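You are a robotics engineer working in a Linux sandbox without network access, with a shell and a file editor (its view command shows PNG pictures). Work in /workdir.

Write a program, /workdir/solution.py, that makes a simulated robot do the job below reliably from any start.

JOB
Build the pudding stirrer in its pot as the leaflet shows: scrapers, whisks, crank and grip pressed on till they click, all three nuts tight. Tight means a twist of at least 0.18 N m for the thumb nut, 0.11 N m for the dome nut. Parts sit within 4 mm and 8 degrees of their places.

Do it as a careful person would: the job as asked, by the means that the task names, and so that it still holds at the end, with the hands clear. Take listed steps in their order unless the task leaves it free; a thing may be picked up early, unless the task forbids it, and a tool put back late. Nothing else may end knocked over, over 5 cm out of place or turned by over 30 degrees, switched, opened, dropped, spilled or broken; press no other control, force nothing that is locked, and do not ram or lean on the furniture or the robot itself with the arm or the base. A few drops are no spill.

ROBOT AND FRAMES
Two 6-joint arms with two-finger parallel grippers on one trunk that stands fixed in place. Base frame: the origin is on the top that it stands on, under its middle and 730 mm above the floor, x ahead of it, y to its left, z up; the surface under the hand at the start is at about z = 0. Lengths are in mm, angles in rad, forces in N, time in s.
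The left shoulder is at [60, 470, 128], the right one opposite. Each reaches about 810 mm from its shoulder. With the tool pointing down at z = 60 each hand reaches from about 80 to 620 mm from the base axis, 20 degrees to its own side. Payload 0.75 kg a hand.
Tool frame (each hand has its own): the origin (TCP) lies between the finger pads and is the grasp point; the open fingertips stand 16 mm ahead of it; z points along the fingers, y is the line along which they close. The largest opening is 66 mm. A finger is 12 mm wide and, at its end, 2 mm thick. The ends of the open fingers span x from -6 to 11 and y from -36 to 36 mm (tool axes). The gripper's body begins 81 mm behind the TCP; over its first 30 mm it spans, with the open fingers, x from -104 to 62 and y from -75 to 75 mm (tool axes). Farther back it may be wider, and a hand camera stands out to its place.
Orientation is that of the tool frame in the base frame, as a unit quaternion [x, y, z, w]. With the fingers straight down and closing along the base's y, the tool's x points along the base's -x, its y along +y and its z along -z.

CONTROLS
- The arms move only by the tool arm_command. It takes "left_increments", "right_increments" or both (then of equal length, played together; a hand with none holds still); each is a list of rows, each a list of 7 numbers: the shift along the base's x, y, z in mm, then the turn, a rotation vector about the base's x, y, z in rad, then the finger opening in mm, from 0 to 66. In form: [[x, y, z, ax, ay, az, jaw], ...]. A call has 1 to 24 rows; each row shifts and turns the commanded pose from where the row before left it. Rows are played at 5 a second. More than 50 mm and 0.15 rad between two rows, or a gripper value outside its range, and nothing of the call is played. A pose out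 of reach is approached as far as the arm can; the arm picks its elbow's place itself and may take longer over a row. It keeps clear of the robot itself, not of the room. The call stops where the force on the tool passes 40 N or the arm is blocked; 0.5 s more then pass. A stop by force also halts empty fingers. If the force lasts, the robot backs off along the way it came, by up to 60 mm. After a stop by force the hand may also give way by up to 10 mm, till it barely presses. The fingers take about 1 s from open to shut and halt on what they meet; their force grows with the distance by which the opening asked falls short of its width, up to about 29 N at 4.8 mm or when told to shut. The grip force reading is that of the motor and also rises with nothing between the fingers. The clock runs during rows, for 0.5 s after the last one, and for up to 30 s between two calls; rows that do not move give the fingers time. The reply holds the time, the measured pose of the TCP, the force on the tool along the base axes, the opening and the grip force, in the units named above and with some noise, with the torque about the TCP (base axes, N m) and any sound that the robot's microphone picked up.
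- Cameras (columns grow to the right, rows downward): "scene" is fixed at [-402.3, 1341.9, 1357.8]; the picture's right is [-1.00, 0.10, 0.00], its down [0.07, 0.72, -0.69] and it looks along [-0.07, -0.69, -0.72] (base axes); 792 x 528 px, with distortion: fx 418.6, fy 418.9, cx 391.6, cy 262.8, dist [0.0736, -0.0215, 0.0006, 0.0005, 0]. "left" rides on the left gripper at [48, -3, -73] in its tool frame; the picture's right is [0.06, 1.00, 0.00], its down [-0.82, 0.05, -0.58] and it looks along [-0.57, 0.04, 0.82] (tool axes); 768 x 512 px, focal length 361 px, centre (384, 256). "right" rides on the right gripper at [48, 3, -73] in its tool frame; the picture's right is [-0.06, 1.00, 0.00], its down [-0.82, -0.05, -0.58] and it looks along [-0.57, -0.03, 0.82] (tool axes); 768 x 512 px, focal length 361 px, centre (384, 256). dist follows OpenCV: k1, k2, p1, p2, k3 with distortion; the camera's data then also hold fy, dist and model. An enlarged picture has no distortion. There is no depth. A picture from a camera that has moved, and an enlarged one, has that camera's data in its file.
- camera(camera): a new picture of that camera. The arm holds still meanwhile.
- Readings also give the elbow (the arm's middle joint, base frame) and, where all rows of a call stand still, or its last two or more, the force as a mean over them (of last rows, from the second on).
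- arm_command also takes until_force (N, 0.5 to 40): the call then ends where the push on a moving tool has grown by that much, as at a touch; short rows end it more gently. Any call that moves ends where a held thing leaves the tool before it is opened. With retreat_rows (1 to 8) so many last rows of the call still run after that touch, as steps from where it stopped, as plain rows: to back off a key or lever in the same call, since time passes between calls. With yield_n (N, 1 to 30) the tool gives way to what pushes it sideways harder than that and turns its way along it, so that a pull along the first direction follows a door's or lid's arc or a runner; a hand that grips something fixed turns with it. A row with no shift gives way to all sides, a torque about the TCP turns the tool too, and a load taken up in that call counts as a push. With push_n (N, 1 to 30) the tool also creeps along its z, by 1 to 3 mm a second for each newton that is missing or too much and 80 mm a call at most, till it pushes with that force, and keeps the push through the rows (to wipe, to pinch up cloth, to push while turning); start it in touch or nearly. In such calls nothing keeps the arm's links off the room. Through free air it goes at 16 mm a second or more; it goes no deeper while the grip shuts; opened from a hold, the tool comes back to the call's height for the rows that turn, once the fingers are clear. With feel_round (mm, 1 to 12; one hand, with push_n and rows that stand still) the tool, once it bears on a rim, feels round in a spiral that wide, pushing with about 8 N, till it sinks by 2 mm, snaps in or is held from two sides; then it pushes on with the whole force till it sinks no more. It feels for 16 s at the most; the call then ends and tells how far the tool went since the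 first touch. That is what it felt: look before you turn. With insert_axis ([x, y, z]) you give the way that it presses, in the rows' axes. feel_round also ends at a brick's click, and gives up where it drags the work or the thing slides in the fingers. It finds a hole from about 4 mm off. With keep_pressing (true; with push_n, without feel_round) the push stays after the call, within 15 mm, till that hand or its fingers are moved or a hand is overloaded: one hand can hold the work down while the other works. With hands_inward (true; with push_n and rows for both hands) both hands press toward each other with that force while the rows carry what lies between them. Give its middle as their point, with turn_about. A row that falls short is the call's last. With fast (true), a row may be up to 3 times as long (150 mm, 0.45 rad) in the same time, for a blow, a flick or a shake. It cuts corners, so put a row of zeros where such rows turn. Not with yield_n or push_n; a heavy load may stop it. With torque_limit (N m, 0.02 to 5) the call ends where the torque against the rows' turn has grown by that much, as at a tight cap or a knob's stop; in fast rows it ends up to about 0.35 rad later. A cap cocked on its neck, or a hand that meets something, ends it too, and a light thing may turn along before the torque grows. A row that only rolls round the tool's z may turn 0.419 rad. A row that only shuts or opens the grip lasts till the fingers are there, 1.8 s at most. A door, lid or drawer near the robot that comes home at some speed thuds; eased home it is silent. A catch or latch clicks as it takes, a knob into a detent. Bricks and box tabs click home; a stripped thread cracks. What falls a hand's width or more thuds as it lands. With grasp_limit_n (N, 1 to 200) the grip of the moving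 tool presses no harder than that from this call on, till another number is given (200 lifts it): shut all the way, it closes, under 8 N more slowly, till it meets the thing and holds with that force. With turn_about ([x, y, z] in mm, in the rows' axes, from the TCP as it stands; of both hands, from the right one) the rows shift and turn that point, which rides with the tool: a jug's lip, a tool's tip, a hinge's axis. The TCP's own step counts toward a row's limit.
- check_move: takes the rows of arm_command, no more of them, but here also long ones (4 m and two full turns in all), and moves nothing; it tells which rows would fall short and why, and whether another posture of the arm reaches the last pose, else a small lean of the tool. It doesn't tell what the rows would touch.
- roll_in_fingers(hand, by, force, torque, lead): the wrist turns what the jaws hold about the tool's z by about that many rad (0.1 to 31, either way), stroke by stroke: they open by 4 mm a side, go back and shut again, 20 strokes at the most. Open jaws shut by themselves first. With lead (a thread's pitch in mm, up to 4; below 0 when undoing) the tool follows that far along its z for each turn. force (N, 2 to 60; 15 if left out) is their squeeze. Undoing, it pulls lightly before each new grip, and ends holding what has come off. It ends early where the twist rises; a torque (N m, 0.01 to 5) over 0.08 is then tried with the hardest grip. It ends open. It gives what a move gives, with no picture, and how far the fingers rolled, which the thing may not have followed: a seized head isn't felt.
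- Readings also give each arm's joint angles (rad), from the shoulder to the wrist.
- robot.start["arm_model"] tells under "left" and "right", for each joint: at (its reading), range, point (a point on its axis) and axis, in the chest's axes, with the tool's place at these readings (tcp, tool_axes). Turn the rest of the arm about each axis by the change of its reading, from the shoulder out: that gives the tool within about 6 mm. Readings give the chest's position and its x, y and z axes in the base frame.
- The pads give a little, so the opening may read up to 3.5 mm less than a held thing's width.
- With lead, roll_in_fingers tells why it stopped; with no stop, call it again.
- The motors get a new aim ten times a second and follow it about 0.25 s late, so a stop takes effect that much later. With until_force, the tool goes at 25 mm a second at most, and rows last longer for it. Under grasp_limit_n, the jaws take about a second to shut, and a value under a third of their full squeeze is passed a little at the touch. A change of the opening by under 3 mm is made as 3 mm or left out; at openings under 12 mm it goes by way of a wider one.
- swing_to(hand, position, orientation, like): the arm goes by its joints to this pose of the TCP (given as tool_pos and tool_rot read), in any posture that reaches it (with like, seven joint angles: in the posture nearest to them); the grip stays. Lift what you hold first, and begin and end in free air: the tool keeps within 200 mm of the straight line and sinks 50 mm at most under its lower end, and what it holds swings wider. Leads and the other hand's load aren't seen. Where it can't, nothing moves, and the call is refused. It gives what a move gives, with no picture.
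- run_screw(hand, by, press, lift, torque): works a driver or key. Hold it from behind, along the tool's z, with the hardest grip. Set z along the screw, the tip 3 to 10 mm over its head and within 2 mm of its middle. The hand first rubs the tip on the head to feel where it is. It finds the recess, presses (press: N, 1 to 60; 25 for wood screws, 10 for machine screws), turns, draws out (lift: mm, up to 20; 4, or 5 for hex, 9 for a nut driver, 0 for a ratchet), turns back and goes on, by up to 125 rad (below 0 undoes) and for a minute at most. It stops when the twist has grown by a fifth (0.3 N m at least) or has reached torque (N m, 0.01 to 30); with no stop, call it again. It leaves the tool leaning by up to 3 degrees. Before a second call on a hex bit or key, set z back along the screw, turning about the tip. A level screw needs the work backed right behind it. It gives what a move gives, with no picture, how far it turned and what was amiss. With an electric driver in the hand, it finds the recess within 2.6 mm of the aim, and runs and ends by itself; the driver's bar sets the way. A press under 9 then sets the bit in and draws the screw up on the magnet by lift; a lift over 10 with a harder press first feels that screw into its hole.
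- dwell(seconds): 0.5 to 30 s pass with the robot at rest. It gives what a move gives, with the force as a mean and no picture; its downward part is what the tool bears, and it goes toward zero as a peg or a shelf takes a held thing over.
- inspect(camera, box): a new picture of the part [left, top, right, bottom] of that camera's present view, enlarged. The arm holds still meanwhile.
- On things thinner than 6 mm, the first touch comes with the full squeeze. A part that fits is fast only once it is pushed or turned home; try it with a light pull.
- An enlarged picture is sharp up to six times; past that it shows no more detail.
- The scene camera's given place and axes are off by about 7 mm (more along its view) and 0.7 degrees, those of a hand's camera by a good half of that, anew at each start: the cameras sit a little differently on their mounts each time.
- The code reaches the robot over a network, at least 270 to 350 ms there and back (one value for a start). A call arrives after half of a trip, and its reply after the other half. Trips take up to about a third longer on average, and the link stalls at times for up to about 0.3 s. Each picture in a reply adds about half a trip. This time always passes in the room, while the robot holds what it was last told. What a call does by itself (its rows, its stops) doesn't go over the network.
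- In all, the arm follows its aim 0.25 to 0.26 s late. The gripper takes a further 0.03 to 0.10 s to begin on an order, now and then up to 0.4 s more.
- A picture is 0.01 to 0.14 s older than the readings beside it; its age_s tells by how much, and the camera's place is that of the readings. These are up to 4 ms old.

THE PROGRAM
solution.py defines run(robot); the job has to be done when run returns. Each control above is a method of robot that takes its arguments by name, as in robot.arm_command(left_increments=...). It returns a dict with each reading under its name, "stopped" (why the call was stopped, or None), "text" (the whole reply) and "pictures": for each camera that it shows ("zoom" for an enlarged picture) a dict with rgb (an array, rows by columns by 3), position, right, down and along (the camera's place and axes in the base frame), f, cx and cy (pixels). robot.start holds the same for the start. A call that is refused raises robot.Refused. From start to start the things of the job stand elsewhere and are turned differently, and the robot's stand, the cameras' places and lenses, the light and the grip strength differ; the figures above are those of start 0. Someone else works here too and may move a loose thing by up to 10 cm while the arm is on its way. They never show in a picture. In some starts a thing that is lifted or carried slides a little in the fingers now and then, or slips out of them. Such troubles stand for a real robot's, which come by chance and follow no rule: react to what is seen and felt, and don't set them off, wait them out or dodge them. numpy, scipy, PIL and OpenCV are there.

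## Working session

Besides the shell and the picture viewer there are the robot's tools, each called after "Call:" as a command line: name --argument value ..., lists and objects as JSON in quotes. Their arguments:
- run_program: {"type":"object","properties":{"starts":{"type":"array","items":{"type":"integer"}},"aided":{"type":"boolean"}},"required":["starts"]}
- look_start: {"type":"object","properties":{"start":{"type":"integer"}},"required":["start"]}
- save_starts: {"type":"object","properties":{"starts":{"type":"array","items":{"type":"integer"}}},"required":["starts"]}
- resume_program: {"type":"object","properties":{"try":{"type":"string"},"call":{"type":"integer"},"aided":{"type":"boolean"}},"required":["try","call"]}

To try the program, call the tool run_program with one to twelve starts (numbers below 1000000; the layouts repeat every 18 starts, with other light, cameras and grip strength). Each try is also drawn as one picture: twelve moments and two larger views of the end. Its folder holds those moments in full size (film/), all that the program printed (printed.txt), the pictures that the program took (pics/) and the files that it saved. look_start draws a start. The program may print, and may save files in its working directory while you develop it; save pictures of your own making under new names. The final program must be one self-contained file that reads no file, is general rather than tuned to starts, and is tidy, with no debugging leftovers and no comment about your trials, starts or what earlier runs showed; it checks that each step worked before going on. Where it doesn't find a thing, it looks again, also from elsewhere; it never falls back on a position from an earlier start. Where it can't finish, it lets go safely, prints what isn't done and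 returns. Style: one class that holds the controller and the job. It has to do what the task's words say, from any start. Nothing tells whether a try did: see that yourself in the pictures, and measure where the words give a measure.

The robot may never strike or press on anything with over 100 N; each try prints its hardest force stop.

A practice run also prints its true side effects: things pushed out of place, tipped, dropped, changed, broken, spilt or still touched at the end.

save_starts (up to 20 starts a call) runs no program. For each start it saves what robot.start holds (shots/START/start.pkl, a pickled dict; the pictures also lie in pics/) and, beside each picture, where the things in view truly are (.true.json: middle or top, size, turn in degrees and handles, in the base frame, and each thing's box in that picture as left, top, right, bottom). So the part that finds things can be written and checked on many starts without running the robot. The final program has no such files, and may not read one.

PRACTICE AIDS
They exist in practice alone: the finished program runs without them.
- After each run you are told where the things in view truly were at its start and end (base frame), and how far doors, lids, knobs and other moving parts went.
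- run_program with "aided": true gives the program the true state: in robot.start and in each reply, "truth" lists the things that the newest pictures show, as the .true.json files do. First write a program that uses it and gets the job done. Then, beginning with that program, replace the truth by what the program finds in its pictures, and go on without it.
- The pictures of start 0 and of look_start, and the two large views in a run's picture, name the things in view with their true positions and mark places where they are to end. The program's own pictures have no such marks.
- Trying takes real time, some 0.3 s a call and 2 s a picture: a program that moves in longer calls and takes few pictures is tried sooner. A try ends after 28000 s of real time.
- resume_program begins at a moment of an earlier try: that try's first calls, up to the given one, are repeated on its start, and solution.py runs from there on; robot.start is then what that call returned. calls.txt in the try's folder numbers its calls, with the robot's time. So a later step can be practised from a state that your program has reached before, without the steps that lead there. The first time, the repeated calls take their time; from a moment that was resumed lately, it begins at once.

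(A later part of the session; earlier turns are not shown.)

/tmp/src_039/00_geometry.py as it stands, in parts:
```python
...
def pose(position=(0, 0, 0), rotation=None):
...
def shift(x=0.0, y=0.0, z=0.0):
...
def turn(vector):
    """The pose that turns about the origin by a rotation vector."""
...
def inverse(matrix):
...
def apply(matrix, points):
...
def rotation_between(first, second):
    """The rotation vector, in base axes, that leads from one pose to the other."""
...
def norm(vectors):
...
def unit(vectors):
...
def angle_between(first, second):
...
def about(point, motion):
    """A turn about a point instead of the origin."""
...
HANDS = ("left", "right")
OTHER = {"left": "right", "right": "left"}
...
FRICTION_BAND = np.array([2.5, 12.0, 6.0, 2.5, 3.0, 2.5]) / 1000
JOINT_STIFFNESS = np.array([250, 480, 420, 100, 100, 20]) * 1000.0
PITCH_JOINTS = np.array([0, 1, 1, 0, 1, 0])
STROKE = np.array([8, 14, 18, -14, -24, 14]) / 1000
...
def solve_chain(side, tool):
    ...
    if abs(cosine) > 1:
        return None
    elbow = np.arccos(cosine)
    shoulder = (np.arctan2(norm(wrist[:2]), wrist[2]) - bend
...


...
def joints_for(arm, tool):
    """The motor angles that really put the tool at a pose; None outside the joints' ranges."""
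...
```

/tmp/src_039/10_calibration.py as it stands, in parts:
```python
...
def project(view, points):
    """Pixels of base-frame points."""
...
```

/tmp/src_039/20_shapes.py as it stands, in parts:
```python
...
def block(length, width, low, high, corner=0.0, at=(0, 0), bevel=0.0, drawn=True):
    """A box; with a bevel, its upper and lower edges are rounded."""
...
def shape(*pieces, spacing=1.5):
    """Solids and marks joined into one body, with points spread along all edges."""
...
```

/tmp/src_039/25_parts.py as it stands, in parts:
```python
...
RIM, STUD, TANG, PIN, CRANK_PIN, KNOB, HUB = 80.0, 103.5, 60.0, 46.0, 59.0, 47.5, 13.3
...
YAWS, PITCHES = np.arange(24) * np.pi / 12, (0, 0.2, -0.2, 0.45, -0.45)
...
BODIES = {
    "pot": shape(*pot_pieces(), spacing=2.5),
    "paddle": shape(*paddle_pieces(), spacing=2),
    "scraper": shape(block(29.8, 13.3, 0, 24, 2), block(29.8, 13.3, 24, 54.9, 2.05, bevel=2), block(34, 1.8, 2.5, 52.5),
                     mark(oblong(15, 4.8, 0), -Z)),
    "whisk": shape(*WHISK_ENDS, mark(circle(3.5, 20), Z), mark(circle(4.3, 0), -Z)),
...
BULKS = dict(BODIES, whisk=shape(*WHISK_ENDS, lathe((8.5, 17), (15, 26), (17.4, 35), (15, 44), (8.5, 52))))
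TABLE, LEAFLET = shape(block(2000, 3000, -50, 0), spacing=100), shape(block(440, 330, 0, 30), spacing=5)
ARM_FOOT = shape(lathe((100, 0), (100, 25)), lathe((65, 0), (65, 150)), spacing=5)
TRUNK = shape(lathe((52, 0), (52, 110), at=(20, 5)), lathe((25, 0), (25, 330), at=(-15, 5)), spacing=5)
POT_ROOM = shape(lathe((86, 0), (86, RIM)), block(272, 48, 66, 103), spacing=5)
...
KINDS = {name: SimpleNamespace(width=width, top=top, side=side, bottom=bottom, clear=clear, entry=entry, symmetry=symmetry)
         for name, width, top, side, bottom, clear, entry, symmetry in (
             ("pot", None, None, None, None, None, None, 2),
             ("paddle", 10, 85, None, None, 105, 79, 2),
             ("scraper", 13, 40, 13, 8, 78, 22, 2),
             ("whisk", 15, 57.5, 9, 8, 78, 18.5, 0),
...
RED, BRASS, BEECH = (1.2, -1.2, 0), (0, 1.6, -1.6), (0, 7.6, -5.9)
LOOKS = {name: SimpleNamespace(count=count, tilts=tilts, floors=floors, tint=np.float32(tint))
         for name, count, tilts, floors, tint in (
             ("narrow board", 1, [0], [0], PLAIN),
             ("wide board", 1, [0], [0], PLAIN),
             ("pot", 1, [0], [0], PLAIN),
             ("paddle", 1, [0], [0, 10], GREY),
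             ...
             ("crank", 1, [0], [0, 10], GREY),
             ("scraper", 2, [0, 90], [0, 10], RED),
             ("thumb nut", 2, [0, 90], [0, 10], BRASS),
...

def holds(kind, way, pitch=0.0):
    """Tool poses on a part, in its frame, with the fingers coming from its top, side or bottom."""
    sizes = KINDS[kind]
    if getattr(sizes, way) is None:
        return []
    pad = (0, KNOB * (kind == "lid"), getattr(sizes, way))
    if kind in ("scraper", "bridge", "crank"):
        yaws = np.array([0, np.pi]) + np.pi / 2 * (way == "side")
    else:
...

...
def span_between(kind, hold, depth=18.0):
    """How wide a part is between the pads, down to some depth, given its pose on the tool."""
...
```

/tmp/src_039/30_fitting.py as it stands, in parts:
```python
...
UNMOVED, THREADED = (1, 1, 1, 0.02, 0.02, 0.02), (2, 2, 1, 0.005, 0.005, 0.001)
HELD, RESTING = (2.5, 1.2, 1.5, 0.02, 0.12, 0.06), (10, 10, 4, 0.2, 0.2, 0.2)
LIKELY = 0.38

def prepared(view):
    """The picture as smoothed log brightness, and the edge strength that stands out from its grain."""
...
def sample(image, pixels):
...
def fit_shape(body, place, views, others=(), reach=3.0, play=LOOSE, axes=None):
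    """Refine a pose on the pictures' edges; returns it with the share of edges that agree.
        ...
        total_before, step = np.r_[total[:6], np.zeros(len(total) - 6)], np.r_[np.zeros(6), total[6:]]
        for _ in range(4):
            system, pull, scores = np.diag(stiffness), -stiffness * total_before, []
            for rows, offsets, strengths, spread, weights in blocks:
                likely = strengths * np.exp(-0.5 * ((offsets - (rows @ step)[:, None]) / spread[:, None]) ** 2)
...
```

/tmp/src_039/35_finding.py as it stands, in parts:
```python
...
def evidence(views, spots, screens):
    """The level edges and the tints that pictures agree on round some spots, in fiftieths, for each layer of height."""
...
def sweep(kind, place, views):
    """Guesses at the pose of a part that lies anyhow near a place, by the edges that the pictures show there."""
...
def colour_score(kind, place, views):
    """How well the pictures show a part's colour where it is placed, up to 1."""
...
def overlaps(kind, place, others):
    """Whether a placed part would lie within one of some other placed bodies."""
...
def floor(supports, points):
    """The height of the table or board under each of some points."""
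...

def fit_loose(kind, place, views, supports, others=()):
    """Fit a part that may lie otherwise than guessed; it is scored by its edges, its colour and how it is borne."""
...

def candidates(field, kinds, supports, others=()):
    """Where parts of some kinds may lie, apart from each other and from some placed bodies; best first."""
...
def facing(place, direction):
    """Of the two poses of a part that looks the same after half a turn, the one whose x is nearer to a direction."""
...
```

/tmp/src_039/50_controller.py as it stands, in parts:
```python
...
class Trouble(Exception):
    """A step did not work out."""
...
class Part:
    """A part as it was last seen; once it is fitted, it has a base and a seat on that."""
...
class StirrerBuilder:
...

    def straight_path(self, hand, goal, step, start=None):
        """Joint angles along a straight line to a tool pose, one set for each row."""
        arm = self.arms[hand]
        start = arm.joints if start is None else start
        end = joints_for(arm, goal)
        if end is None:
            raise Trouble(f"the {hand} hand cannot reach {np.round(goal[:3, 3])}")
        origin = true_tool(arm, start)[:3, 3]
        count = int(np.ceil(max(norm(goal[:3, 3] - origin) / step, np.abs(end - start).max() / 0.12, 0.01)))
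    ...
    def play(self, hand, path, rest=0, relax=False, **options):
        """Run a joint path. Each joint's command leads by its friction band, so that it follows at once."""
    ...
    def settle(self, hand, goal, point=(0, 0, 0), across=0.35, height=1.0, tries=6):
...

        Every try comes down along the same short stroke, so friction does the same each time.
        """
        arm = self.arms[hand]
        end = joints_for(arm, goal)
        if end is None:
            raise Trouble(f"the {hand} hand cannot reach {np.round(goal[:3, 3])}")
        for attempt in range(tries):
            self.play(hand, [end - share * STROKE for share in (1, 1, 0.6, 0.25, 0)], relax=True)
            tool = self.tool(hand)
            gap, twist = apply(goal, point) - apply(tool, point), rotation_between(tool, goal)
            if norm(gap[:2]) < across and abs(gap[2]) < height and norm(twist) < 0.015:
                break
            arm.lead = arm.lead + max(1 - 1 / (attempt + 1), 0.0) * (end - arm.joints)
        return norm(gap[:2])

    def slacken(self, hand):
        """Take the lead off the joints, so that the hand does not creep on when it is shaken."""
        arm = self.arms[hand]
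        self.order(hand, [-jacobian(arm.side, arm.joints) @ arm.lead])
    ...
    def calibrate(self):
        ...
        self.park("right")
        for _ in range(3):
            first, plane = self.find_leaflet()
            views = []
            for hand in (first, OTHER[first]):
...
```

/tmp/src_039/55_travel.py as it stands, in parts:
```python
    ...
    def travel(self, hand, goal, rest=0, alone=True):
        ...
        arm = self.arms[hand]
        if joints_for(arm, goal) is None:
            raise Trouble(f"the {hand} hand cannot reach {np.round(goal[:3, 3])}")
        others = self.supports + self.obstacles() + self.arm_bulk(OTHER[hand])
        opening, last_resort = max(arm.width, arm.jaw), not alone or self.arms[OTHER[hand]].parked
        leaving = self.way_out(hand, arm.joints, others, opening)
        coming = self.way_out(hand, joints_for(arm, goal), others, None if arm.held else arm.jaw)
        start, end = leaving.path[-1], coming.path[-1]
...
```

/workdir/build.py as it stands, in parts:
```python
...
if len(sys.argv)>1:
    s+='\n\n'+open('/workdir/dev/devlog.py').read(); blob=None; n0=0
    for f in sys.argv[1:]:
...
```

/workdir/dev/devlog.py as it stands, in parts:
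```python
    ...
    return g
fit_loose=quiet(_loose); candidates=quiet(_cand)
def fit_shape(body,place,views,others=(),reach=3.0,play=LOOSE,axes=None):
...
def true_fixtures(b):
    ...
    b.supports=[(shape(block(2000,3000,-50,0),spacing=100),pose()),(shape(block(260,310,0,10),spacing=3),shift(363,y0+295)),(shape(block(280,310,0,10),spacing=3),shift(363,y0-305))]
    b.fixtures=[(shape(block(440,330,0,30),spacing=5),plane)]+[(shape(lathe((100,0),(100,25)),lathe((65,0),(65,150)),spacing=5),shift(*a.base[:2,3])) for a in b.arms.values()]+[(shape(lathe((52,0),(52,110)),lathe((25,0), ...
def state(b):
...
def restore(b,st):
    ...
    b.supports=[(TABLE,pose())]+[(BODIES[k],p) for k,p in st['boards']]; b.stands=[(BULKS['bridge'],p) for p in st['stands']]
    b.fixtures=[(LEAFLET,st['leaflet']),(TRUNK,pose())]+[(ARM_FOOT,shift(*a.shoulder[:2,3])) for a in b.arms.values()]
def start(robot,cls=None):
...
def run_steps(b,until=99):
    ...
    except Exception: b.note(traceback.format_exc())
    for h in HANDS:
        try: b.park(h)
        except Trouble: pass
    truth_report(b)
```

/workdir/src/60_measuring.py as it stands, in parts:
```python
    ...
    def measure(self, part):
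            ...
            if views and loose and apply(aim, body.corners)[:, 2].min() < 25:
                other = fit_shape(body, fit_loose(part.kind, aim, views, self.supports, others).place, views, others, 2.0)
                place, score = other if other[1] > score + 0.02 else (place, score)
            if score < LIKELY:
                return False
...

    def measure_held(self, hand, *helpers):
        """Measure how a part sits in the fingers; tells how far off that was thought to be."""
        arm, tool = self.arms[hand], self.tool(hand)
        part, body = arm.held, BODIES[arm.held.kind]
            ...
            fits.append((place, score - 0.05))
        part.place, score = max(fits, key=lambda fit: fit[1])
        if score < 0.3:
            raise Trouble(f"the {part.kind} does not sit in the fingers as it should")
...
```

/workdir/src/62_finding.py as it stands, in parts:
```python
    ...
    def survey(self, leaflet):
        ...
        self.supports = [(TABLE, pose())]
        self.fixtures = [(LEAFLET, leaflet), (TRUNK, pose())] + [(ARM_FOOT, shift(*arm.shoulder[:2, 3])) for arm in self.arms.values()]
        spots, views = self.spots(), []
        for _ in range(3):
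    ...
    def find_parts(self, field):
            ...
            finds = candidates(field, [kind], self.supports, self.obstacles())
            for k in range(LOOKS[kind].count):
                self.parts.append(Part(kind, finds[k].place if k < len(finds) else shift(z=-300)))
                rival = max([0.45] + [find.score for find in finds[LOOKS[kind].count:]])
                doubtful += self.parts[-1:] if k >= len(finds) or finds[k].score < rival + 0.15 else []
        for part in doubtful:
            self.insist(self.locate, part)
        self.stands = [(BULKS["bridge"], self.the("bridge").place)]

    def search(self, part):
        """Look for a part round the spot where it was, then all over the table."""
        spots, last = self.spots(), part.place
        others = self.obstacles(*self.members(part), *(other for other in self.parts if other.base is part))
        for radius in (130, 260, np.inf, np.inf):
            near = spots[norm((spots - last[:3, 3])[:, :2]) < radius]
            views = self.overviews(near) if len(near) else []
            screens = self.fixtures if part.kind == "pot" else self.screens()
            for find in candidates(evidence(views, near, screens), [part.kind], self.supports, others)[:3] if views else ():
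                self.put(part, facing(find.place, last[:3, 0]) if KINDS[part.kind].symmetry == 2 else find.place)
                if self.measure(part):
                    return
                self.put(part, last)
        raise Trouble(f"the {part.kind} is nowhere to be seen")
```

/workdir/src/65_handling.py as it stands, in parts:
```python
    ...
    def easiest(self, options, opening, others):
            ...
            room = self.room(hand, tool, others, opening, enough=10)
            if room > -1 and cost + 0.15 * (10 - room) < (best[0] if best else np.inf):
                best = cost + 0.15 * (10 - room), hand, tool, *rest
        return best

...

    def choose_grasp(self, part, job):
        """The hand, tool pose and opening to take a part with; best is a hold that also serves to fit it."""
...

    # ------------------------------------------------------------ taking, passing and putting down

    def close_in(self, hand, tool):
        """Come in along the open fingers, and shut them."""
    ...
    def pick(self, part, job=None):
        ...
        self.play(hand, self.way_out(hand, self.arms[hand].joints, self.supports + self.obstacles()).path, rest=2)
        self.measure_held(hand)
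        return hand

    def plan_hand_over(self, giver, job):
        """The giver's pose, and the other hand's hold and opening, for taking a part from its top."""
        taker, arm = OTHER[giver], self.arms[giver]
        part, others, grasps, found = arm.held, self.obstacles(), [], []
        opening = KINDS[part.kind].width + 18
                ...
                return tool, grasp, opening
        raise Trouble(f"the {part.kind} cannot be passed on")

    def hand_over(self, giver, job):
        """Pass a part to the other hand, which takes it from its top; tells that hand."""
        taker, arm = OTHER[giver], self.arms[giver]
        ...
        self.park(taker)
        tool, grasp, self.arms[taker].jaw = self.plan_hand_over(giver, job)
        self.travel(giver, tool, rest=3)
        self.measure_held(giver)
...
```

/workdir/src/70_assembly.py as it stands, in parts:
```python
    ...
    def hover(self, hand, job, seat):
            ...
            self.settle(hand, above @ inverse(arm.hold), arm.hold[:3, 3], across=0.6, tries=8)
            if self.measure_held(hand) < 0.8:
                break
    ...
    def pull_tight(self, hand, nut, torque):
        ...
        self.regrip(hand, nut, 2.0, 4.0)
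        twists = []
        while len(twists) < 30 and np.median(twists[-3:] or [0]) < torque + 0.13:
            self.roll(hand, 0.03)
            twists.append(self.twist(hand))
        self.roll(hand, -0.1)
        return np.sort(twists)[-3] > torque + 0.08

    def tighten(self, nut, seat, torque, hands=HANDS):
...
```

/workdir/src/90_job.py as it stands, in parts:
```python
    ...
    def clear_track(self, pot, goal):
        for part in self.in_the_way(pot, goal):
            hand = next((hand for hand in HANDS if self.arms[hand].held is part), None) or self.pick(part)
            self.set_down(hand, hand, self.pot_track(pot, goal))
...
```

```bash
cd /workdir && cat > /tmp/ed.py <<'E'
import re
def sub(f,a,b,n=1):
    s=open('/workdir/'+f).read(); assert s.count(a)>=1,(f,a); assert n==0 or s.count(a)==n,(f,a,s.count(a)); open('/workdir/'+f,'w').write(s.replace(a,b))
E
cat > /tmp/a.py <<'E'
import sys; sys.path.insert(0,'/tmp')
from ed import sub
# 1 wall
sub('src/25_parts.py','''TABLE, LEAFLET = shape(block(2000, 3000, -50, 0), spacing=100), shape(block(440, 330, 0, 30), spacing=5)
''','''TABLE, LEAFLET = shape(block(2000, 3000, -50, 0), spacing=100), shape(block(440, 330, 0, 30), spacing=5)
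WALL_BEHIND_LEAFLET = shape(block(200, 3000, 0, 1000, at=(168, 0)), spacing=100)
''')
sub('src/62_finding.py','''        self.fixtures = [(LEAFLET, leaflet), (TRUNK, pose())] + [(ARM_FOOT, shift(*arm.shoulder[:2, 3])) for arm in self.arms.values()]
''','''        self.fixtures = [(LEAFLET, leaflet), (WALL_BEHIND_LEAFLET, shift(leaflet[0, 3])), (TRUNK, pose())]
        self.fixtures += [(ARM_FOOT, shift(*arm.shoulder[:2, 3])) for arm in self.arms.values()]
''')
sub('dev/devlog.py',"b.fixtures=[(LEAFLET,st['leaflet']),(TRUNK,pose())]","b.fixtures=[(LEAFLET,st['leaflet']),(WALL_BEHIND_LEAFLET,shift(st['leaflet'][0,3])),(TRUNK,pose())]")
sub('dev/devlog.py',"spacing=5),plane)]+","spacing=5),plane),(WALL_BEHIND_LEAFLET,shift(627))]+")
sub('dev/devlog.py','''    for h in HANDS:
        try: b.park(h)
        except Trouble: pass
''','''    b.draw_back(keep=False)
''')
# 2 spares
sub('src/62_finding.py','''            for k in range(LOOKS[kind].count):
                self.parts.append(Part(kind, finds[k].place if k < len(finds) else shift(z=-300)))
                rival = max([0.45] + [find.score for find in finds[LOOKS[kind].count:]])
                doubtful += self.parts[-1:] if k >= len(finds) or finds[k].score < rival + 0.15 else []
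        for part in doubtful:
            self.insist(self.locate, part)
''','''            rivals = finds[LOOKS[kind].count:][:2]
            for k in range(LOOKS[kind].count):
                self.parts.append(Part(kind, finds[k].place if k < len(finds) else shift(z=-300)))
                if k >= len(finds) or finds[k].score < max([0.45] + [find.score for find in rivals]) + 0.15:
                    doubtful.append((self.parts[-1], rivals))
        for part, rivals in doubtful:
            self.insist(lambda: self.measure(part) or self.found_among(part, rivals) or self.search(part))
''')
sub('src/62_finding.py','''    def search(self, part):
        """Look for a part round the spot where it was, then all over the table."""
        spots, last = self.spots(), part.place
        others = self.obstacles(*self.members(part), *(other for other in self.parts if other.base is part))
        for radius in (130, 260, np.inf, np.inf):
            near = spots[norm((spots - last[:3, 3])[:, :2]) < radius]
            views = self.overviews(near) if len(near) else []
            screens = self.fixtures if part.kind == "pot" else self.screens()
            for find in candidates(evidence(views, near, screens), [part.kind], self.supports, others)[:3] if views else ():
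                self.put(part, facing(find.place, last[:3, 0]) if KINDS[part.kind].symmetry == 2 else find.place)
                if self.measure(part):
                    return
                self.put(part, last)
        raise Trouble(f"the {part.kind} is nowhere to be seen")
''','''    def apart_from(self, part):
        """The placed bodies that neither are a part nor rest on it."""
        return self.obstacles(part, *(other for each in self.parts if each.base is part for other in self.members(each)))

    def found_among(self, part, finds):
        """Look closely at some candidates for a part; tells whether one of them has turned out to be it."""
        last = part.place
        for find in finds:
            if not overlaps(part.kind, find.place, self.apart_from(part)):
                self.put(part, facing(find.place, last[:3, 0]) if KINDS[part.kind].symmetry == 2 else find.place)
                if self.measure(part):
                    return True
                self.put(part, last)
        return False

    def search(self, part):
        """Look for a part round the spot where it was, then all over the table."""
        spots, screens = self.spots(), self.fixtures if part.kind == "pot" else self.screens()
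        for radius in (130, 260, np.inf, np.inf):
            near = spots[norm((spots - part.place[:3, 3])[:, :2]) < radius]
            views = self.overviews(near) if len(near) else []
            if views and self.found_among(part, candidates(evidence(views, near, screens), [part.kind], self.supports,
                                                           self.apart_from(part))[:3]):
                return
        raise Trouble(f"the {part.kind} is nowhere to be seen")
''')
# 4 settle
sub('src/50_controller.py','''        Every try comes down along the same short stroke, so friction does the same each time.
        """
        arm = self.arms[hand]
        end = joints_for(arm, goal)
        if end is None:
            raise Trouble(f"the {hand} hand cannot reach {np.round(goal[:3, 3])}")
        for attempt in range(tries):
            self.play(hand, [end - share * STROKE for share in (1, 1, 0.6, 0.25, 0)], relax=True)
            tool = self.tool(hand)
            gap, twist = apply(goal, point) - apply(tool, point), rotation_between(tool, goal)
            if norm(gap[:2]) < across and abs(gap[2]) < height and norm(twist) < 0.015:
                break
            arm.lead = arm.lead + max(1 - 1 / (attempt + 1), 0.0) * (end - arm.joints)
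        return norm(gap[:2])
''','''        Every try comes down along the same short stroke, so friction does the same each time.
        Where the hand comes to bear on something, it aims a little higher.
        """
        arm, highest = self.arms[hand], goal[2, 3] + 5.5
        for attempt in range(tries):
            end = self.posture(hand, goal)
            self.play(hand, [end - share * STROKE for share in (1, 1, 0.6, 0.25, 0)], relax=True)
            tool = self.tool(hand)
            gap, twist = apply(goal, point) - apply(tool, point), rotation_between(tool, goal)
            if norm(gap[:2]) < across and abs(gap[2]) < height and norm(twist) < 0.015:
                break
            bears = arm.force[2] > 7 and gap[2] < -0.5
            arm.lead = arm.lead + (1 if bears else attempt / (attempt + 1)) * (end - arm.joints)
            goal = shift(z=1.5 - gap[2]) @ goal if bears else goal
            if goal[2, 3] > highest:
                raise Trouble(f"something is in the way of the {hand} hand")
        return norm(gap[:2])
''')
sub('src/50_controller.py','''    def straight_path(self, hand, goal, step, start=None):
        """Joint angles along a straight line to a tool pose, one set for each row."""
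        arm = self.arms[hand]
        start = arm.joints if start is None else start
        end = joints_for(arm, goal)
        if end is None:
            raise Trouble(f"the {hand} hand cannot reach {np.round(goal[:3, 3])}")
''','''    def posture(self, hand, tool):
        joints = joints_for(self.arms[hand], tool)
        if joints is None:
            raise Trouble(f"the {hand} hand cannot reach {np.round(tool[:3, 3])}")
        return joints

    def straight_path(self, hand, goal, step, start=None):
        """Joint angles along a straight line to a tool pose, one set for each row."""
        arm, end = self.arms[hand], self.posture(hand, goal)
        start = arm.joints if start is None else start
''')
sub('src/55_travel.py','''        if joints_for(arm, goal) is None:
            raise Trouble(f"the {hand} hand cannot reach {np.round(goal[:3, 3])}")
        others = self.supports''','''        others = self.supports''')
sub('src/55_travel.py','''self.way_out(hand, joints_for(arm, goal), others,''','''self.way_out(hand, self.posture(hand, goal), others,''')
# 6 still
sub('src/30_fitting.py','''HELD, RESTING = (2.5, 1.2, 1.5, 0.02, 0.12, 0.06), (10, 10, 4, 0.2, 0.2, 0.2)
''','''HELD, STILL = (2.5, 1.2, 1.5, 0.02, 0.12, 0.06), (0.1, 0.1, 0.1, 0.002, 0.002, 0.002)
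RESTING = (10, 10, 4, 0.2, 0.2, 0.2)
''')
sub('src/60_measuring.py','''    def measure_held(self, hand, *helpers):
        """Measure how a part sits in the fingers; tells how far off that was thought to be."""
''','''    def measure_held(self, hand, *helpers, known=False):
        """Measure how a part sits in the fingers; tells how far off that was thought to be.

        A hold that is known from a better view is only given up for one that fits clearly better.
        """
''')
sub('src/60_measuring.py','''        part.place, score = max(fits, key=lambda fit: fit[1])
''','''        if known:
            fits.append((tool @ arm.hold, fit_shape(body, tool @ arm.hold, views, others, 0.6, STILL, tool)[1] + 0.07))
        part.place, score = max(fits, key=lambda fit: fit[1])
''')
sub('src/70_assembly.py','if self.measure_held(hand) < 0.8:','if self.measure_held(hand, known=True) < 0.8:')
sub('src/70_assembly.py','''        self.measure_held(hand)
        hold = self.arms[hand].hold
''','''        self.measure_held(hand, known=True)
        hold = self.arms[hand].hold
''')
# 7 easiest
sub('src/65_handling.py','''            if room > -1 and cost + 0.15 * (10 - room) < (best[0] if best else np.inf):
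                best = cost + 0.15 * (10 - room), hand, tool, *rest
''','''            cost += 0.15 * (10 - room) + 0.6 * max(2.5 - room, 0)
            if room > -2.5 and cost < (best[0] if best else np.inf):
                best = cost, hand, tool, *rest
''')
# 8 hand over
sub('src/65_handling.py','''for taking a part from its top."""
        taker, arm = OTHER[giver], self.arms[giver]
        part, others''','''for taking a part from its top; or None."""
        taker, arm = OTHER[giver], self.arms[giver]
        part, others''')
sub('src/65_handling.py','''        raise Trouble(f"the {part.kind} cannot be passed on")
''','''        return None
''')
sub('src/65_handling.py','''which takes it from its top; tells that hand."""''','''which takes it from its top, if that can be done; tells which hand has it."""''')
sub('src/65_handling.py','''        tool, grasp, self.arms[taker].jaw = self.plan_hand_over(giver, job)
''','''        plan = self.plan_hand_over(giver, job)
        if plan is None:
            return giver
        tool, grasp, self.arms[taker].jaw = plan
''')
sub('src/65_handling.py','''        for _ in range(3):
            hand = next((hand for hand in HANDS if self.arms[hand].held is part), None) or self.pick(part, job)
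''','''        for _ in range(4):
            hand = self.holder(part) or self.pick(part, job)
''')
sub('src/90_job.py','next((hand for hand in HANDS if self.arms[hand].held is part), None) or','self.holder(part) or')
sub('src/65_handling.py','''    def close_in(self, hand, tool):''','''    def holder(self, part):
        return next((hand for hand in HANDS if self.arms[hand].held is part), None)

    def close_in(self, hand, tool):''')
# 9 pull tight
sub('src/70_assembly.py','''        twists = []
        while len(twists) < 30 and np.median(twists[-3:] or [0]) < torque + 0.13:
            self.roll(hand, 0.03)
            twists.append(self.twist(hand))
        self.roll(hand, -0.1)
        return np.sort(twists)[-3] > torque + 0.08
''','''        twists = [0.0, 0.0]
        while (len(twists) < 32 and min(twists[-2:]) < 1.65 * torque + WRIST_FRICTION
               and self.roll(hand, 0.03, torque_limit=0.3)):
            twists.append(self.twist(hand))
        return sorted(twists)[-2] > torque + WRIST_FRICTION
''')
sub('src/00_geometry.py','''JOINT_STIFFNESS = ''','''WRIST_FRICTION = 0.09
JOINT_STIFFNESS = ''')
# 3 grasps
sub('src/25_parts.py','''def holds(kind, way, pitch=0.0):
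    """Tool poses on a part, in its frame, with the fingers coming from its top, side or bottom."""
    sizes = KINDS[kind]
    if getattr(sizes, way) is None:
        return []
    pad = (0, KNOB * (kind == "lid"), getattr(sizes, way))
''','''def holds(kind, way, pitch=0.0, height=None):
    """Tool poses on a part, in its frame, with the fingers coming from its top, side or bottom."""
    sizes = KINDS[kind]
    if getattr(sizes, way) is None:
        return []
    pad = (0, KNOB * (kind == "lid"), height or getattr(sizes, way))
''')
s=open('/workdir/src/65_handling.py').read()
a=s.index('    def choose_grasp'); b=s.index('    # ------------------------------------------------------------ taking')
s=s[:a]+'''    def grasps(self, part):
        """The hands and tool poses that can take a part from about above, each after its cost."""
        kind, sizes = part.kind, KINDS[part.kind]
        ways = [("top", None, 0.0), ("side", None, 0.0), ("bottom", None, 0.0)]
        ways += [("side", sizes.top, 3.5)] if sizes.side and sizes.top > sizes.side + 15 else []
        for (way, height, extra), pitch in product(ways, PITCHES):
            for grasp in holds(kind, way, pitch, height):
                tool, over_top = part.place @ grasp, max(-grasp[2, 2], 0) * (way == "side")
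                lean = angle_between(tool[:3, 2], -Z)
                for hand in HANDS if lean < 0.75 else ():
                    cost = self.effort(hand, tool, shift(z=25) @ tool, tool @ shift(z=-45))
                    if cost < np.inf:
                        yield cost + extra + lean + 4 * abs(pitch) + 8 * over_top, hand, tool

    def eased(self, hand, tool, span, opening, ground, others):
        """The cost of a grasp's cramped room, and the grasp drawn back till the fingertips are off the ground."""
        def sunk(each):
            return 3.5 - min(self.room(hand, each, ground, width, enough=3.5) for width in (span, opening))

        back = min(sunk(tool), 5)
        tool = tool @ shift(z=-back)
        room = min(self.room(hand, tool @ shift(z=-far), others, opening, enough=8) for far in (0, 20, 45))
        return 0.3 * (8 - room) + 3 * max(-room, 0) + max(back - 2.5, 0) + 2 * sunk(tool), tool

    def choose_grasp(self, part, job):
        """The hand, tool pose and opening to take a part with; best is a hold that also serves to fit it."""
        found = [(cost + self.random.uniform(0, self.mishaps), hand, tool) for cost, hand, tool in self.grasps(part)]
        rise = afloat(part.kind, part.place, self.supports)
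        ground = [(body, shift(z=np.clip(rise, -1, 4) * (abs(rise) < 5)) @ place) for body, place in self.supports]
        others, best = self.obstacles(part), (np.inf, None, None, None)
        for (cost, hand, tool), slack in product(sorted(found, key=lambda item: item[0])[:200], (20, 10)):
            cost += 0.03 * (20 - slack)
            if cost >= best[0]:
                continue
            span = span_between(part.kind, inverse(tool) @ part.place)
            extra, tool = self.eased(hand, tool, span, span + slack, ground, others)
            cost += extra
            if cost < best[0]:
                before = joints_for(self.arms[hand], tool @ shift(z=-45))
                cost += 0 if before is not None and self.way_out(hand, before, others, span + slack).safe else 30
            if job and cost < best[0]:
                cost += min(self.best_seat(hand, part, inverse(tool) @ part.place, job)[0], 6)
            if cost < best[0]:
                best = cost, hand, tool, span + slack
        if best[1] is None:
            raise Trouble(f"no hand can take the {part.kind} where it lies")
        return best[1:]

'''+s[b:]
open('/workdir/src/65_handling.py','w').write(s)
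# 5 close fits
sub('src/25_parts.py','("scraper", 2, [0, 90], [0, 10], RED)','("scraper", 2, [0, 90, 180], [0, 10], RED)')
s=open('/workdir/src/35_finding.py').read()
a=s.index('def fit_loose'); b=s.index('def candidates')
s=s[:a]+'''def afloat(kind, place, supports):
    """How far a placed part is over the table or the board."""
    points = apply(place, BULKS[kind].corners)
    return (points[:, 2] - floor(supports, points)).min()


def fit_resting(kind, guess, views, supports, others):
    """Fit a loose part; it is scored by its edges, its colour and how it is borne."""
    place, score = fit_shape(BODIES[kind], guess, views, others, 3.5, RESTING)
    unborne = abs(afloat(kind, place, supports)) - (12 if kind == "bridge" else 4)
    score += 0.4 * colour_score(kind, place, views) - np.clip(0.04 * unborne, 0, 0.2)
    return SimpleNamespace(kind=kind, place=place, score=score)


def fit_loose(kind, place, views, supports, others=()):
    """Fit a part that may lie otherwise than guessed."""
    guesses = [place] + (sweep(kind, place, views) if len(LOOKS[kind].tilts) > 1 else [])
    guesses += [place @ turn(np.pi / 2 * Z)] * (kind == "paddle")
    return max((fit_resting(kind, guess, views, supports, others) for guess in guesses), key=lambda find: find.score)


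def slot_score(place, views):
    """A scraper's ends look alike but for the slot: whether the pictures show that where it is placed."""
    points = apply(place, np.outer((-11, -10, 10, 11, -4, -2, 2, 4), X))
    reds = [sample(prepared(view), project(view, points)[None])[0, :, 0] for view in views
            if unit(place[:3, 3] - view.pose[:3, 3]) @ place[:3, 2] > 0.25]
    return np.clip(np.mean([red[:4] - red[4:] for red in reds]) - 0.09, -0.08, 0.1) if reds else 0.0


def fit_closely(kind, place, views, supports, others):
    """The pose of a loose part by enlarged pictures; it may also lie end for end, or askew on something."""
    finds = [fit_loose(kind, place, views, supports, others)]
    for flip, tip in product((0, np.pi), (0 * Z, 0.4 * Z, -0.4 * Z, 0.25 * X, -0.25 * X)) if len(LOOKS[kind].tilts) > 1 else ():
        guess = finds[0].place @ about(BODIES[kind].middle, turn(flip * Y) @ turn(tip))
        finds.append(fit_resting(kind, guess, views, supports, others))
    return max(finds, key=lambda find: find.score + (slot_score(find.place, views) if kind == "scraper" else 0)).place


'''+s[b:]
open('/workdir/src/35_finding.py','w').write(s)
sub('src/60_measuring.py','''                other = fit_shape(body, fit_loose(part.kind, aim, views, self.supports, others).place, views, others, 2.0)
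                place, score = other if other[1] > score + 0.02 else (place, score)
''','''                place = fit_closely(part.kind, place if score > LIKELY else aim, views, self.supports, others)
                place, score = fit_shape(body, place, views, others, 2.0)
''')
sub('dev/devlog.py','fit_loose=quiet(_loose);','fit_loose=quiet(_loose); fit_closely=quiet(fit_closely);')
E
python3 /tmp/a.py && python3 build.py dev/full.py && grep -n "def views" -A22 dev/tools.py
```

```text
33:def views(run):
34-    files=sorted([x for x in glob.glob(f'{run}/pics/*.png') if not x.split('/')[-1].startswith('000_')],key=lambda x:int(x.split('/')[-1].split('_')[0]))
35-    while files and 'scene' in files[-1]: files.pop()
36-    V=[]
37-    with open(f'{run}/views.pkl','rb') as f:
38-        while True:
39-            try: d=pickle.load(f)
40-            except EOFError: break
41-            V.append(View(**d))
42-    k=max(len(files)-V[-1].index-1,0) if V else 0
43-    for v in V: v.file=files[v.index+k] if v.index+k<len(files) else None
44-    return V
45-class View(SimpleNamespace):
46-    @property
47-    def rgb(s):
48-        if '_rgb' not in vars(s): s._rgb=np.array(Image.open(s.file).convert('RGB'))
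49-        return s._rgb
50-def ortho(v,plane,xr,yr,s=4,grid=10,gain=1,gamma=1):
51-    """picture on a plane (pose; x right, y down), with mm grid"""
52-    K=np.array([[v.f,0,v.centre[0]],[0,v.f,v.centre[1]],[0,0,1]])
53-    H=K@(np.linalg.inv(v.pose)@plane)[:3,[0,1,3]]@np.array([[1/s,0,xr[0]],[0,1/s,yr[0]],[0,0,1]])
54-    im=cv2.warpPerspective(v.rgb,H,(int((xr[1]-xr[0])*s),int((yr[1]-yr[0])*s)),flags=cv2.INTER_CUBIC|cv2.WARP_INVERSE_MAP)
55-    im=(np.clip(im/255*gain,0,1)**gamma*255).astype(np.uint8); o=im.copy()
```

```bash
cd /workdir && cat > /tmp/b.py <<'E'
import sys; sys.path.insert(0,'/workdir/dev')
from off import *
import time
m=module()
for run in sys.argv[1:]:
    b,_,L=at(run,'s0',m=m); V=pviews(m,run)
    for kind in ('scraper','whisk','grip','dome nut','bush','thumb nut'):
        for call,idx,sc,p,tilt,yaw in fits(run,kind):
            if p[2]>75 or sc<0.38: continue
            near=[q for q in b.parts if q.kind==kind and m.norm((q.place[:3,3]-p)[:2])<62]
            if not near or m.norm((p-b.the('pot').place[:3,3])[:2])<0: continue
            q=min(near,key=lambda q:m.norm(m.apply(q.place,m.BODIES[kind].middle)-p))
            vs=[V[i] for i in idx]; body=m.BODIES[kind]; others=b.neighbours(q); aim=q.place; t=time.time()
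            place,score=m.fit_shape(body,aim,vs,others,5.0,m.LOOSE)
            place=m.fit_closely(kind,place if score>m.LIKELY else aim,vs,b.supports,others)
            place,score=m.fit_shape(body,place,vs,others,2.0)
            d=m.norm(place[:3,3]-p)
            print(run[5:],kind,call,'old %.2f new %.2f'%(sc,score),'d %.1f'%d,'tilt %.0f %.0f'%(tilt,np.degrees(m.angle_between(place[:3,2],m.Z))),'slot %.2f'%m.slot_score(place,vs) if kind=='scraper' else '','%.0fs'%(time.time()-t),'<<<<' if d>1.5 else '',flush=True)
E
(python3 /tmp/b.py runs/039_start{2,5,6,7} > /tmp/o1.txt &  python3 /tmp/b.py runs/039_start{8,9,10,11} > /tmp/o2.txt; wait); cat /tmp/o1.txt /tmp/o2.txt | grep -E "scraper|<<<"; cat /tmp/o1.txt /tmp/o2.txt | wc -l
```

```text
039_start2 scraper 109 old 0.78 new 0.81 d 0.4 tilt 80 80 slot 0.00 1s 
039_start2 scraper 200 old 0.70 new 0.70 d 0.1 tilt 90 90 slot 0.10 1s 
039_start2 scraper 305 old 0.66 new 0.66 d 0.1 tilt 0 0 slot 0.00 1s 
039_start2 thumb nut 858 old 0.71 new 0.71 d 13.9 tilt 1 179  1s <<<<
039_start5 scraper 265 old 0.72 new 0.72 d 0.0 tilt 90 90 slot 0.10 1s 
039_start5 scraper 366 old 0.75 new 0.75 d 0.0 tilt 90 90 slot 0.10 1s 
039_start5 thumb nut 666 old 0.72 new 0.69 d 13.9 tilt 0 180  1s <<<<
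039_start6 scraper 111 old 0.64 new 0.61 d 0.2 tilt 90 90 slot 0.10 1s 
039_start6 scraper 133 old 0.57 new 0.25 d 112.9 tilt 90 105 slot -0.08 1s <<<<
039_start6 scraper 148 old 0.60 new 0.30 d 57.9 tilt 90 65 slot 0.00 1s <<<<
039_start6 scraper 252 old 0.42 new 0.59 d 54.6 tilt 90 90 slot 0.10 2s <<<<
039_start7 scraper 192 old 0.79 new 0.78 d 0.0 tilt 90 90 slot 0.10 1s 
039_start7 scraper 250 old 0.84 new 0.84 d 0.0 tilt 90 90 slot 0.00 1s 
039_start7 scraper 273 old 0.83 new 0.83 d 0.0 tilt 90 90 slot 0.00 1s 
039_start7 scraper 300 old 0.84 new 0.84 d 0.0 tilt 90 90 slot 0.00 1s 
039_start7 scraper 324 old 0.87 new 0.87 d 0.0 tilt 90 90 slot 0.00 1s 
039_start7 scraper 346 old 0.87 new 0.87 d 0.0 tilt 90 90 slot 0.00 1s 
039_start8 scraper 234 old 0.50 new 0.50 d 0.0 tilt 90 90 slot 0.10 1s 
039_start8 scraper 321 old 0.58 new 0.57 d 0.0 tilt 91 91 slot 0.10 1s 
039_start8 scraper 341 old 0.59 new 0.59 d 0.0 tilt 91 91 slot 0.10 1s 
039_start8 scraper 361 old 0.48 new 0.48 d 0.0 tilt 91 91 slot 0.10 1s 
039_start8 scraper 380 old 0.51 new 0.51 d 0.0 tilt 91 91 slot 0.10 1s 
039_start8 scraper 399 old 0.49 new 0.48 d 0.1 tilt 91 91 slot 0.10 1s 
039_start8 thumb nut 104 old 0.66 new 0.65 d 13.9 tilt 1 180  1s <<<<
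039_start9 scraper 180 old 0.64 new 0.64 d 0.0 tilt 90 90 slot 0.10 1s 
039_start9 scraper 277 old 0.61 new 0.59 d 54.8 tilt 92 89 slot 0.00 1s <<<<
039_start9 thumb nut 569 old 0.70 new 0.69 d 13.9 tilt 0 180  1s <<<<
039_start10 scraper 192 old 0.78 new 0.78 d 0.0 tilt 90 90 slot 0.00 1s 
039_start10 scraper 255 old 0.71 new 0.71 d 0.0 tilt 79 79 slot 0.00 1s 
039_start10 whisk 332 old 0.74 new 0.19 d 11.8 tilt 90 92  1s <<<<
039_start10 thumb nut 540 old 0.67 new 0.68 d 13.9 tilt 0 180  1s <<<<
039_start10 thumb nut 770 old 0.66 new 0.67 d 13.9 tilt 1 179  1s <<<<
039_start11 scraper 196 old 0.83 new 0.83 d 0.0 tilt 100 100 slot 0.10 1s 
039_start11 scraper 251 old 0.74 new 0.74 d 0.0 tilt 80 80 slot 0.10 1s 
039_start11 scraper 272 old 0.75 new 0.75 d 0.0 tilt 81 81 slot 0.10 1s 
039_start11 scraper 279 old 0.74 new 0.75 d 0.0 tilt 81 81 slot 0.10 1s 
039_start11 thumb nut 101 old 0.73 new 0.73 d 13.9 tilt 1 180  1s <<<<
039_start11 thumb nut 539 old 0.71 new 0.70 d 13.9 tilt 1 179  1s <<<<
63
```

```bash
cd /workdir && grep -nE "^\[(27[0-9]|28[0-9]|29[0-9]|3[0-4][0-9]) " runs/039_start9/out.txt | cut -c1-200 | head -40; grep -nE "^\[(33[0-9]) " runs/039_start10/out.txt | cut -c1-200 | head
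```

```text
83:[277 613s]     fit scraper [93, 94, 95] 0.60 at [242.83 450.23  12.19] d [-0.27 -0.36  4.14] r [-4.3  0.7 -0.3] tilt 91.9 yaw -168.7
84:[277 613s]     fit scraper [93, 94, 95] 0.61 at [242.83 450.2   12.29] d [ 0.   -0.03  0.05] r [-0.  0. -0.] tilt 91.9 yaw -168.7
85:[277 613s]   choose_grasp scraper . -> (left,T[238.9 469.7 21.4],54.00) lean 13 
86:[279 617s]     fit scraper [96] 0.77 at [243.21 450.7   10.35] d [ 0.29  0.46 -1.1 ] r [1.5 0.6 0.2] tilt 90.3 yaw -168.5
87:[286 632s]   settle left T[238.9 469.7 21.4] [ 4.5  0.  11. ] -> 1.60  
88:[287 633s]   take_hold left scraper -> None w 28.8 span 34.0 
89:[289 636s]     fit scraper [97] 0.58 at [247.11 451.5   49.36] d [-1.66  0.29  2.39] r [-0.2 -3.1 -1.4] tilt 88.6 yaw -167.6
90:[289 636s] TROUBLE the scraper cannot be passed on ['put_on', 'fetch', 'hand_over', 'plan_hand_over']
91:[290 641s]   draw_back -> None  
92:[297 660s]     fit group [98, 99, 100] 0.62 at [229.51 -12.21   5.55] d [-0.06  0.23  0.21] r [-0.  0.  0.] tilt 0.2 yaw -92.9
93:[299 669s] TROUBLE the scraper cannot be passed on ['put_on', 'fetch', 'hand_over', 'plan_hand_over']
94:[303 678s]   lower left T[371.1 355.1 16.7] 6.00 -> 1.04 [ 0.37 -2.01  1.04] ['stopped in row 2 (left hand): the force on the tool changed by as much as w'] 
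95:[305 681s]   set_down left left -> None  
96:[306 684s]   draw_back -> None  
97:[313 703s]     fit group [101, 102, 103] 0.60 at [229.5  -12.12   5.48] d [-0.02  0.06 -0.06] r [ 0. -0.  0.] tilt 0.2 yaw -92.9
98:[322 729s]     fit scraper [104, 105, 106] 0.54 at [372.67 353.97  17.92] d [1.23 0.85 0.17] r [-1.2 -1.2  0. ] tilt 90.2 yaw 136.6
99:[322 729s]     fit scraper [104, 105, 106] 0.75 at [409.83 393.18  17.85] d [ 0. -0.  0.] r [-0. -0.  0.] tilt 89.7 yaw -43.5
100:[322 729s]   choose_grasp scraper . -> (left,T[397.7 380.7 28.9],54.00) lean 1 
101:[324 733s]     fit scraper [107] 0.78 at [410.44 393.24  17.82] d [ 0.64  0.03 -0.11] r [ 0.2 -0.   0.1] tilt 89.9 yaw -43.4
102:[327 739s]   settle left T[397.7 380.7 28.9] [ 4.5  0.  11. ] -> 0.49  
103:[328 740s]   take_hold left scraper -> None w 29.4 span 34.0 
104:[330 742s]     fit scraper [108] 0.80 at [409.26 394.03  40.81] d [-0.69  0.39  0.75] r [ 0.5  0.2 -1.2] tilt 89.7 yaw -41.9
105:[330 742s]   plan_hand_over left . -> (T[360.  0. 190.],T[ 6.6 0. 49.9],31)  
106:[332 748s]     fit scraper [109] 0.83 at [364.17  -1.22 162.4 ] d [ 0.04 -0.17 -0.02] r [ 0.3 -0.   0.2] tilt 39.8 yaw 1.0
107:[335 753s]     fit scraper [110, 111] 0.86 at [364.15  -1.77 162.05] d [-0.11 -0.08  0.17] r [-0.  -0.1  0.1] tilt 39.7 yaw 1.0
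108:[338 759s]   settle right T[372. -33.5 200.3] [ 4.5  0.  11. ] -> 0.65  
109:[339 761s]   take_hold right scraper -> None w 12.2 span 13.3 
110:[343 764s]     fit scraper [112, 113] 0.84 at [364.3   -1.77 160.38] d [-0.29  0.63  0.31] r [-0.3 -0.  -0.2] tilt 39.6 yaw 1.0
111:[344 769s]   fetch scraper . -> (right,T[-60.  0.  5.]) lean 12 
112:[346 774s]     fit group [114] 0.64 at [229.81 -13.     5.56] d [ 0.09 -0.42  0.08] r [-0.4 -0.2  0. ] tilt 0.5 yaw -92.8
113:[347 774s]     fit scraper [115] 0.80 at [232.14  47.29  92.25] d [ 0.4  -0.2  -0.39] r [ 0.2 -0.3 -0.1] tilt 2.9 yaw -91.4
92:[332 730s]     fit whisk [108, 109, 110] 0.42 at [258.05 251.36  27.57] d [0.59 1.57 2.54] r [-4.6 -7.1  4.3] tilt 94.9 yaw 114.3
93:[332 730s]     fit whisk [108, 109, 110] 0.74 at [258.19 251.19  27.23] d [-0.02  0.03 -0.02] r [ 2.9  1.4 -0. ] tilt 89.9 yaw 116.5
94:[332 730s]   search whisk -> None  
95:[332 730s]   choose_grasp whisk . -> (left,T[269.4 258.9 38.1],27.93) lean 10 
96:[334 735s]     fit whisk [111] 0.75 at [258.01 251.2   26.97] d [-0.19  0.02 -0.2 ] r [ 0.1 -0.1  0. ] tilt 89.8 yaw 116.5
97:[336 739s]   settle left T[269.4 258.9 38.1] [ 4.5  0.  11. ] -> 0.51  
98:[337 740s]   take_hold left whisk -> None w 14.7 span 17.9 
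99:[339 742s]     fit whisk [112] 0.73 at [258.14 250.38  59.58] d [0.34 0.86 0.22] r [-0.  -1.  -0.1] tilt 88.9 yaw 117.0
100:[339 742s]   plan_hand_over left . -> (T[360.  0. 190.],T[ 4.3 1.2 68.5],33)  
```

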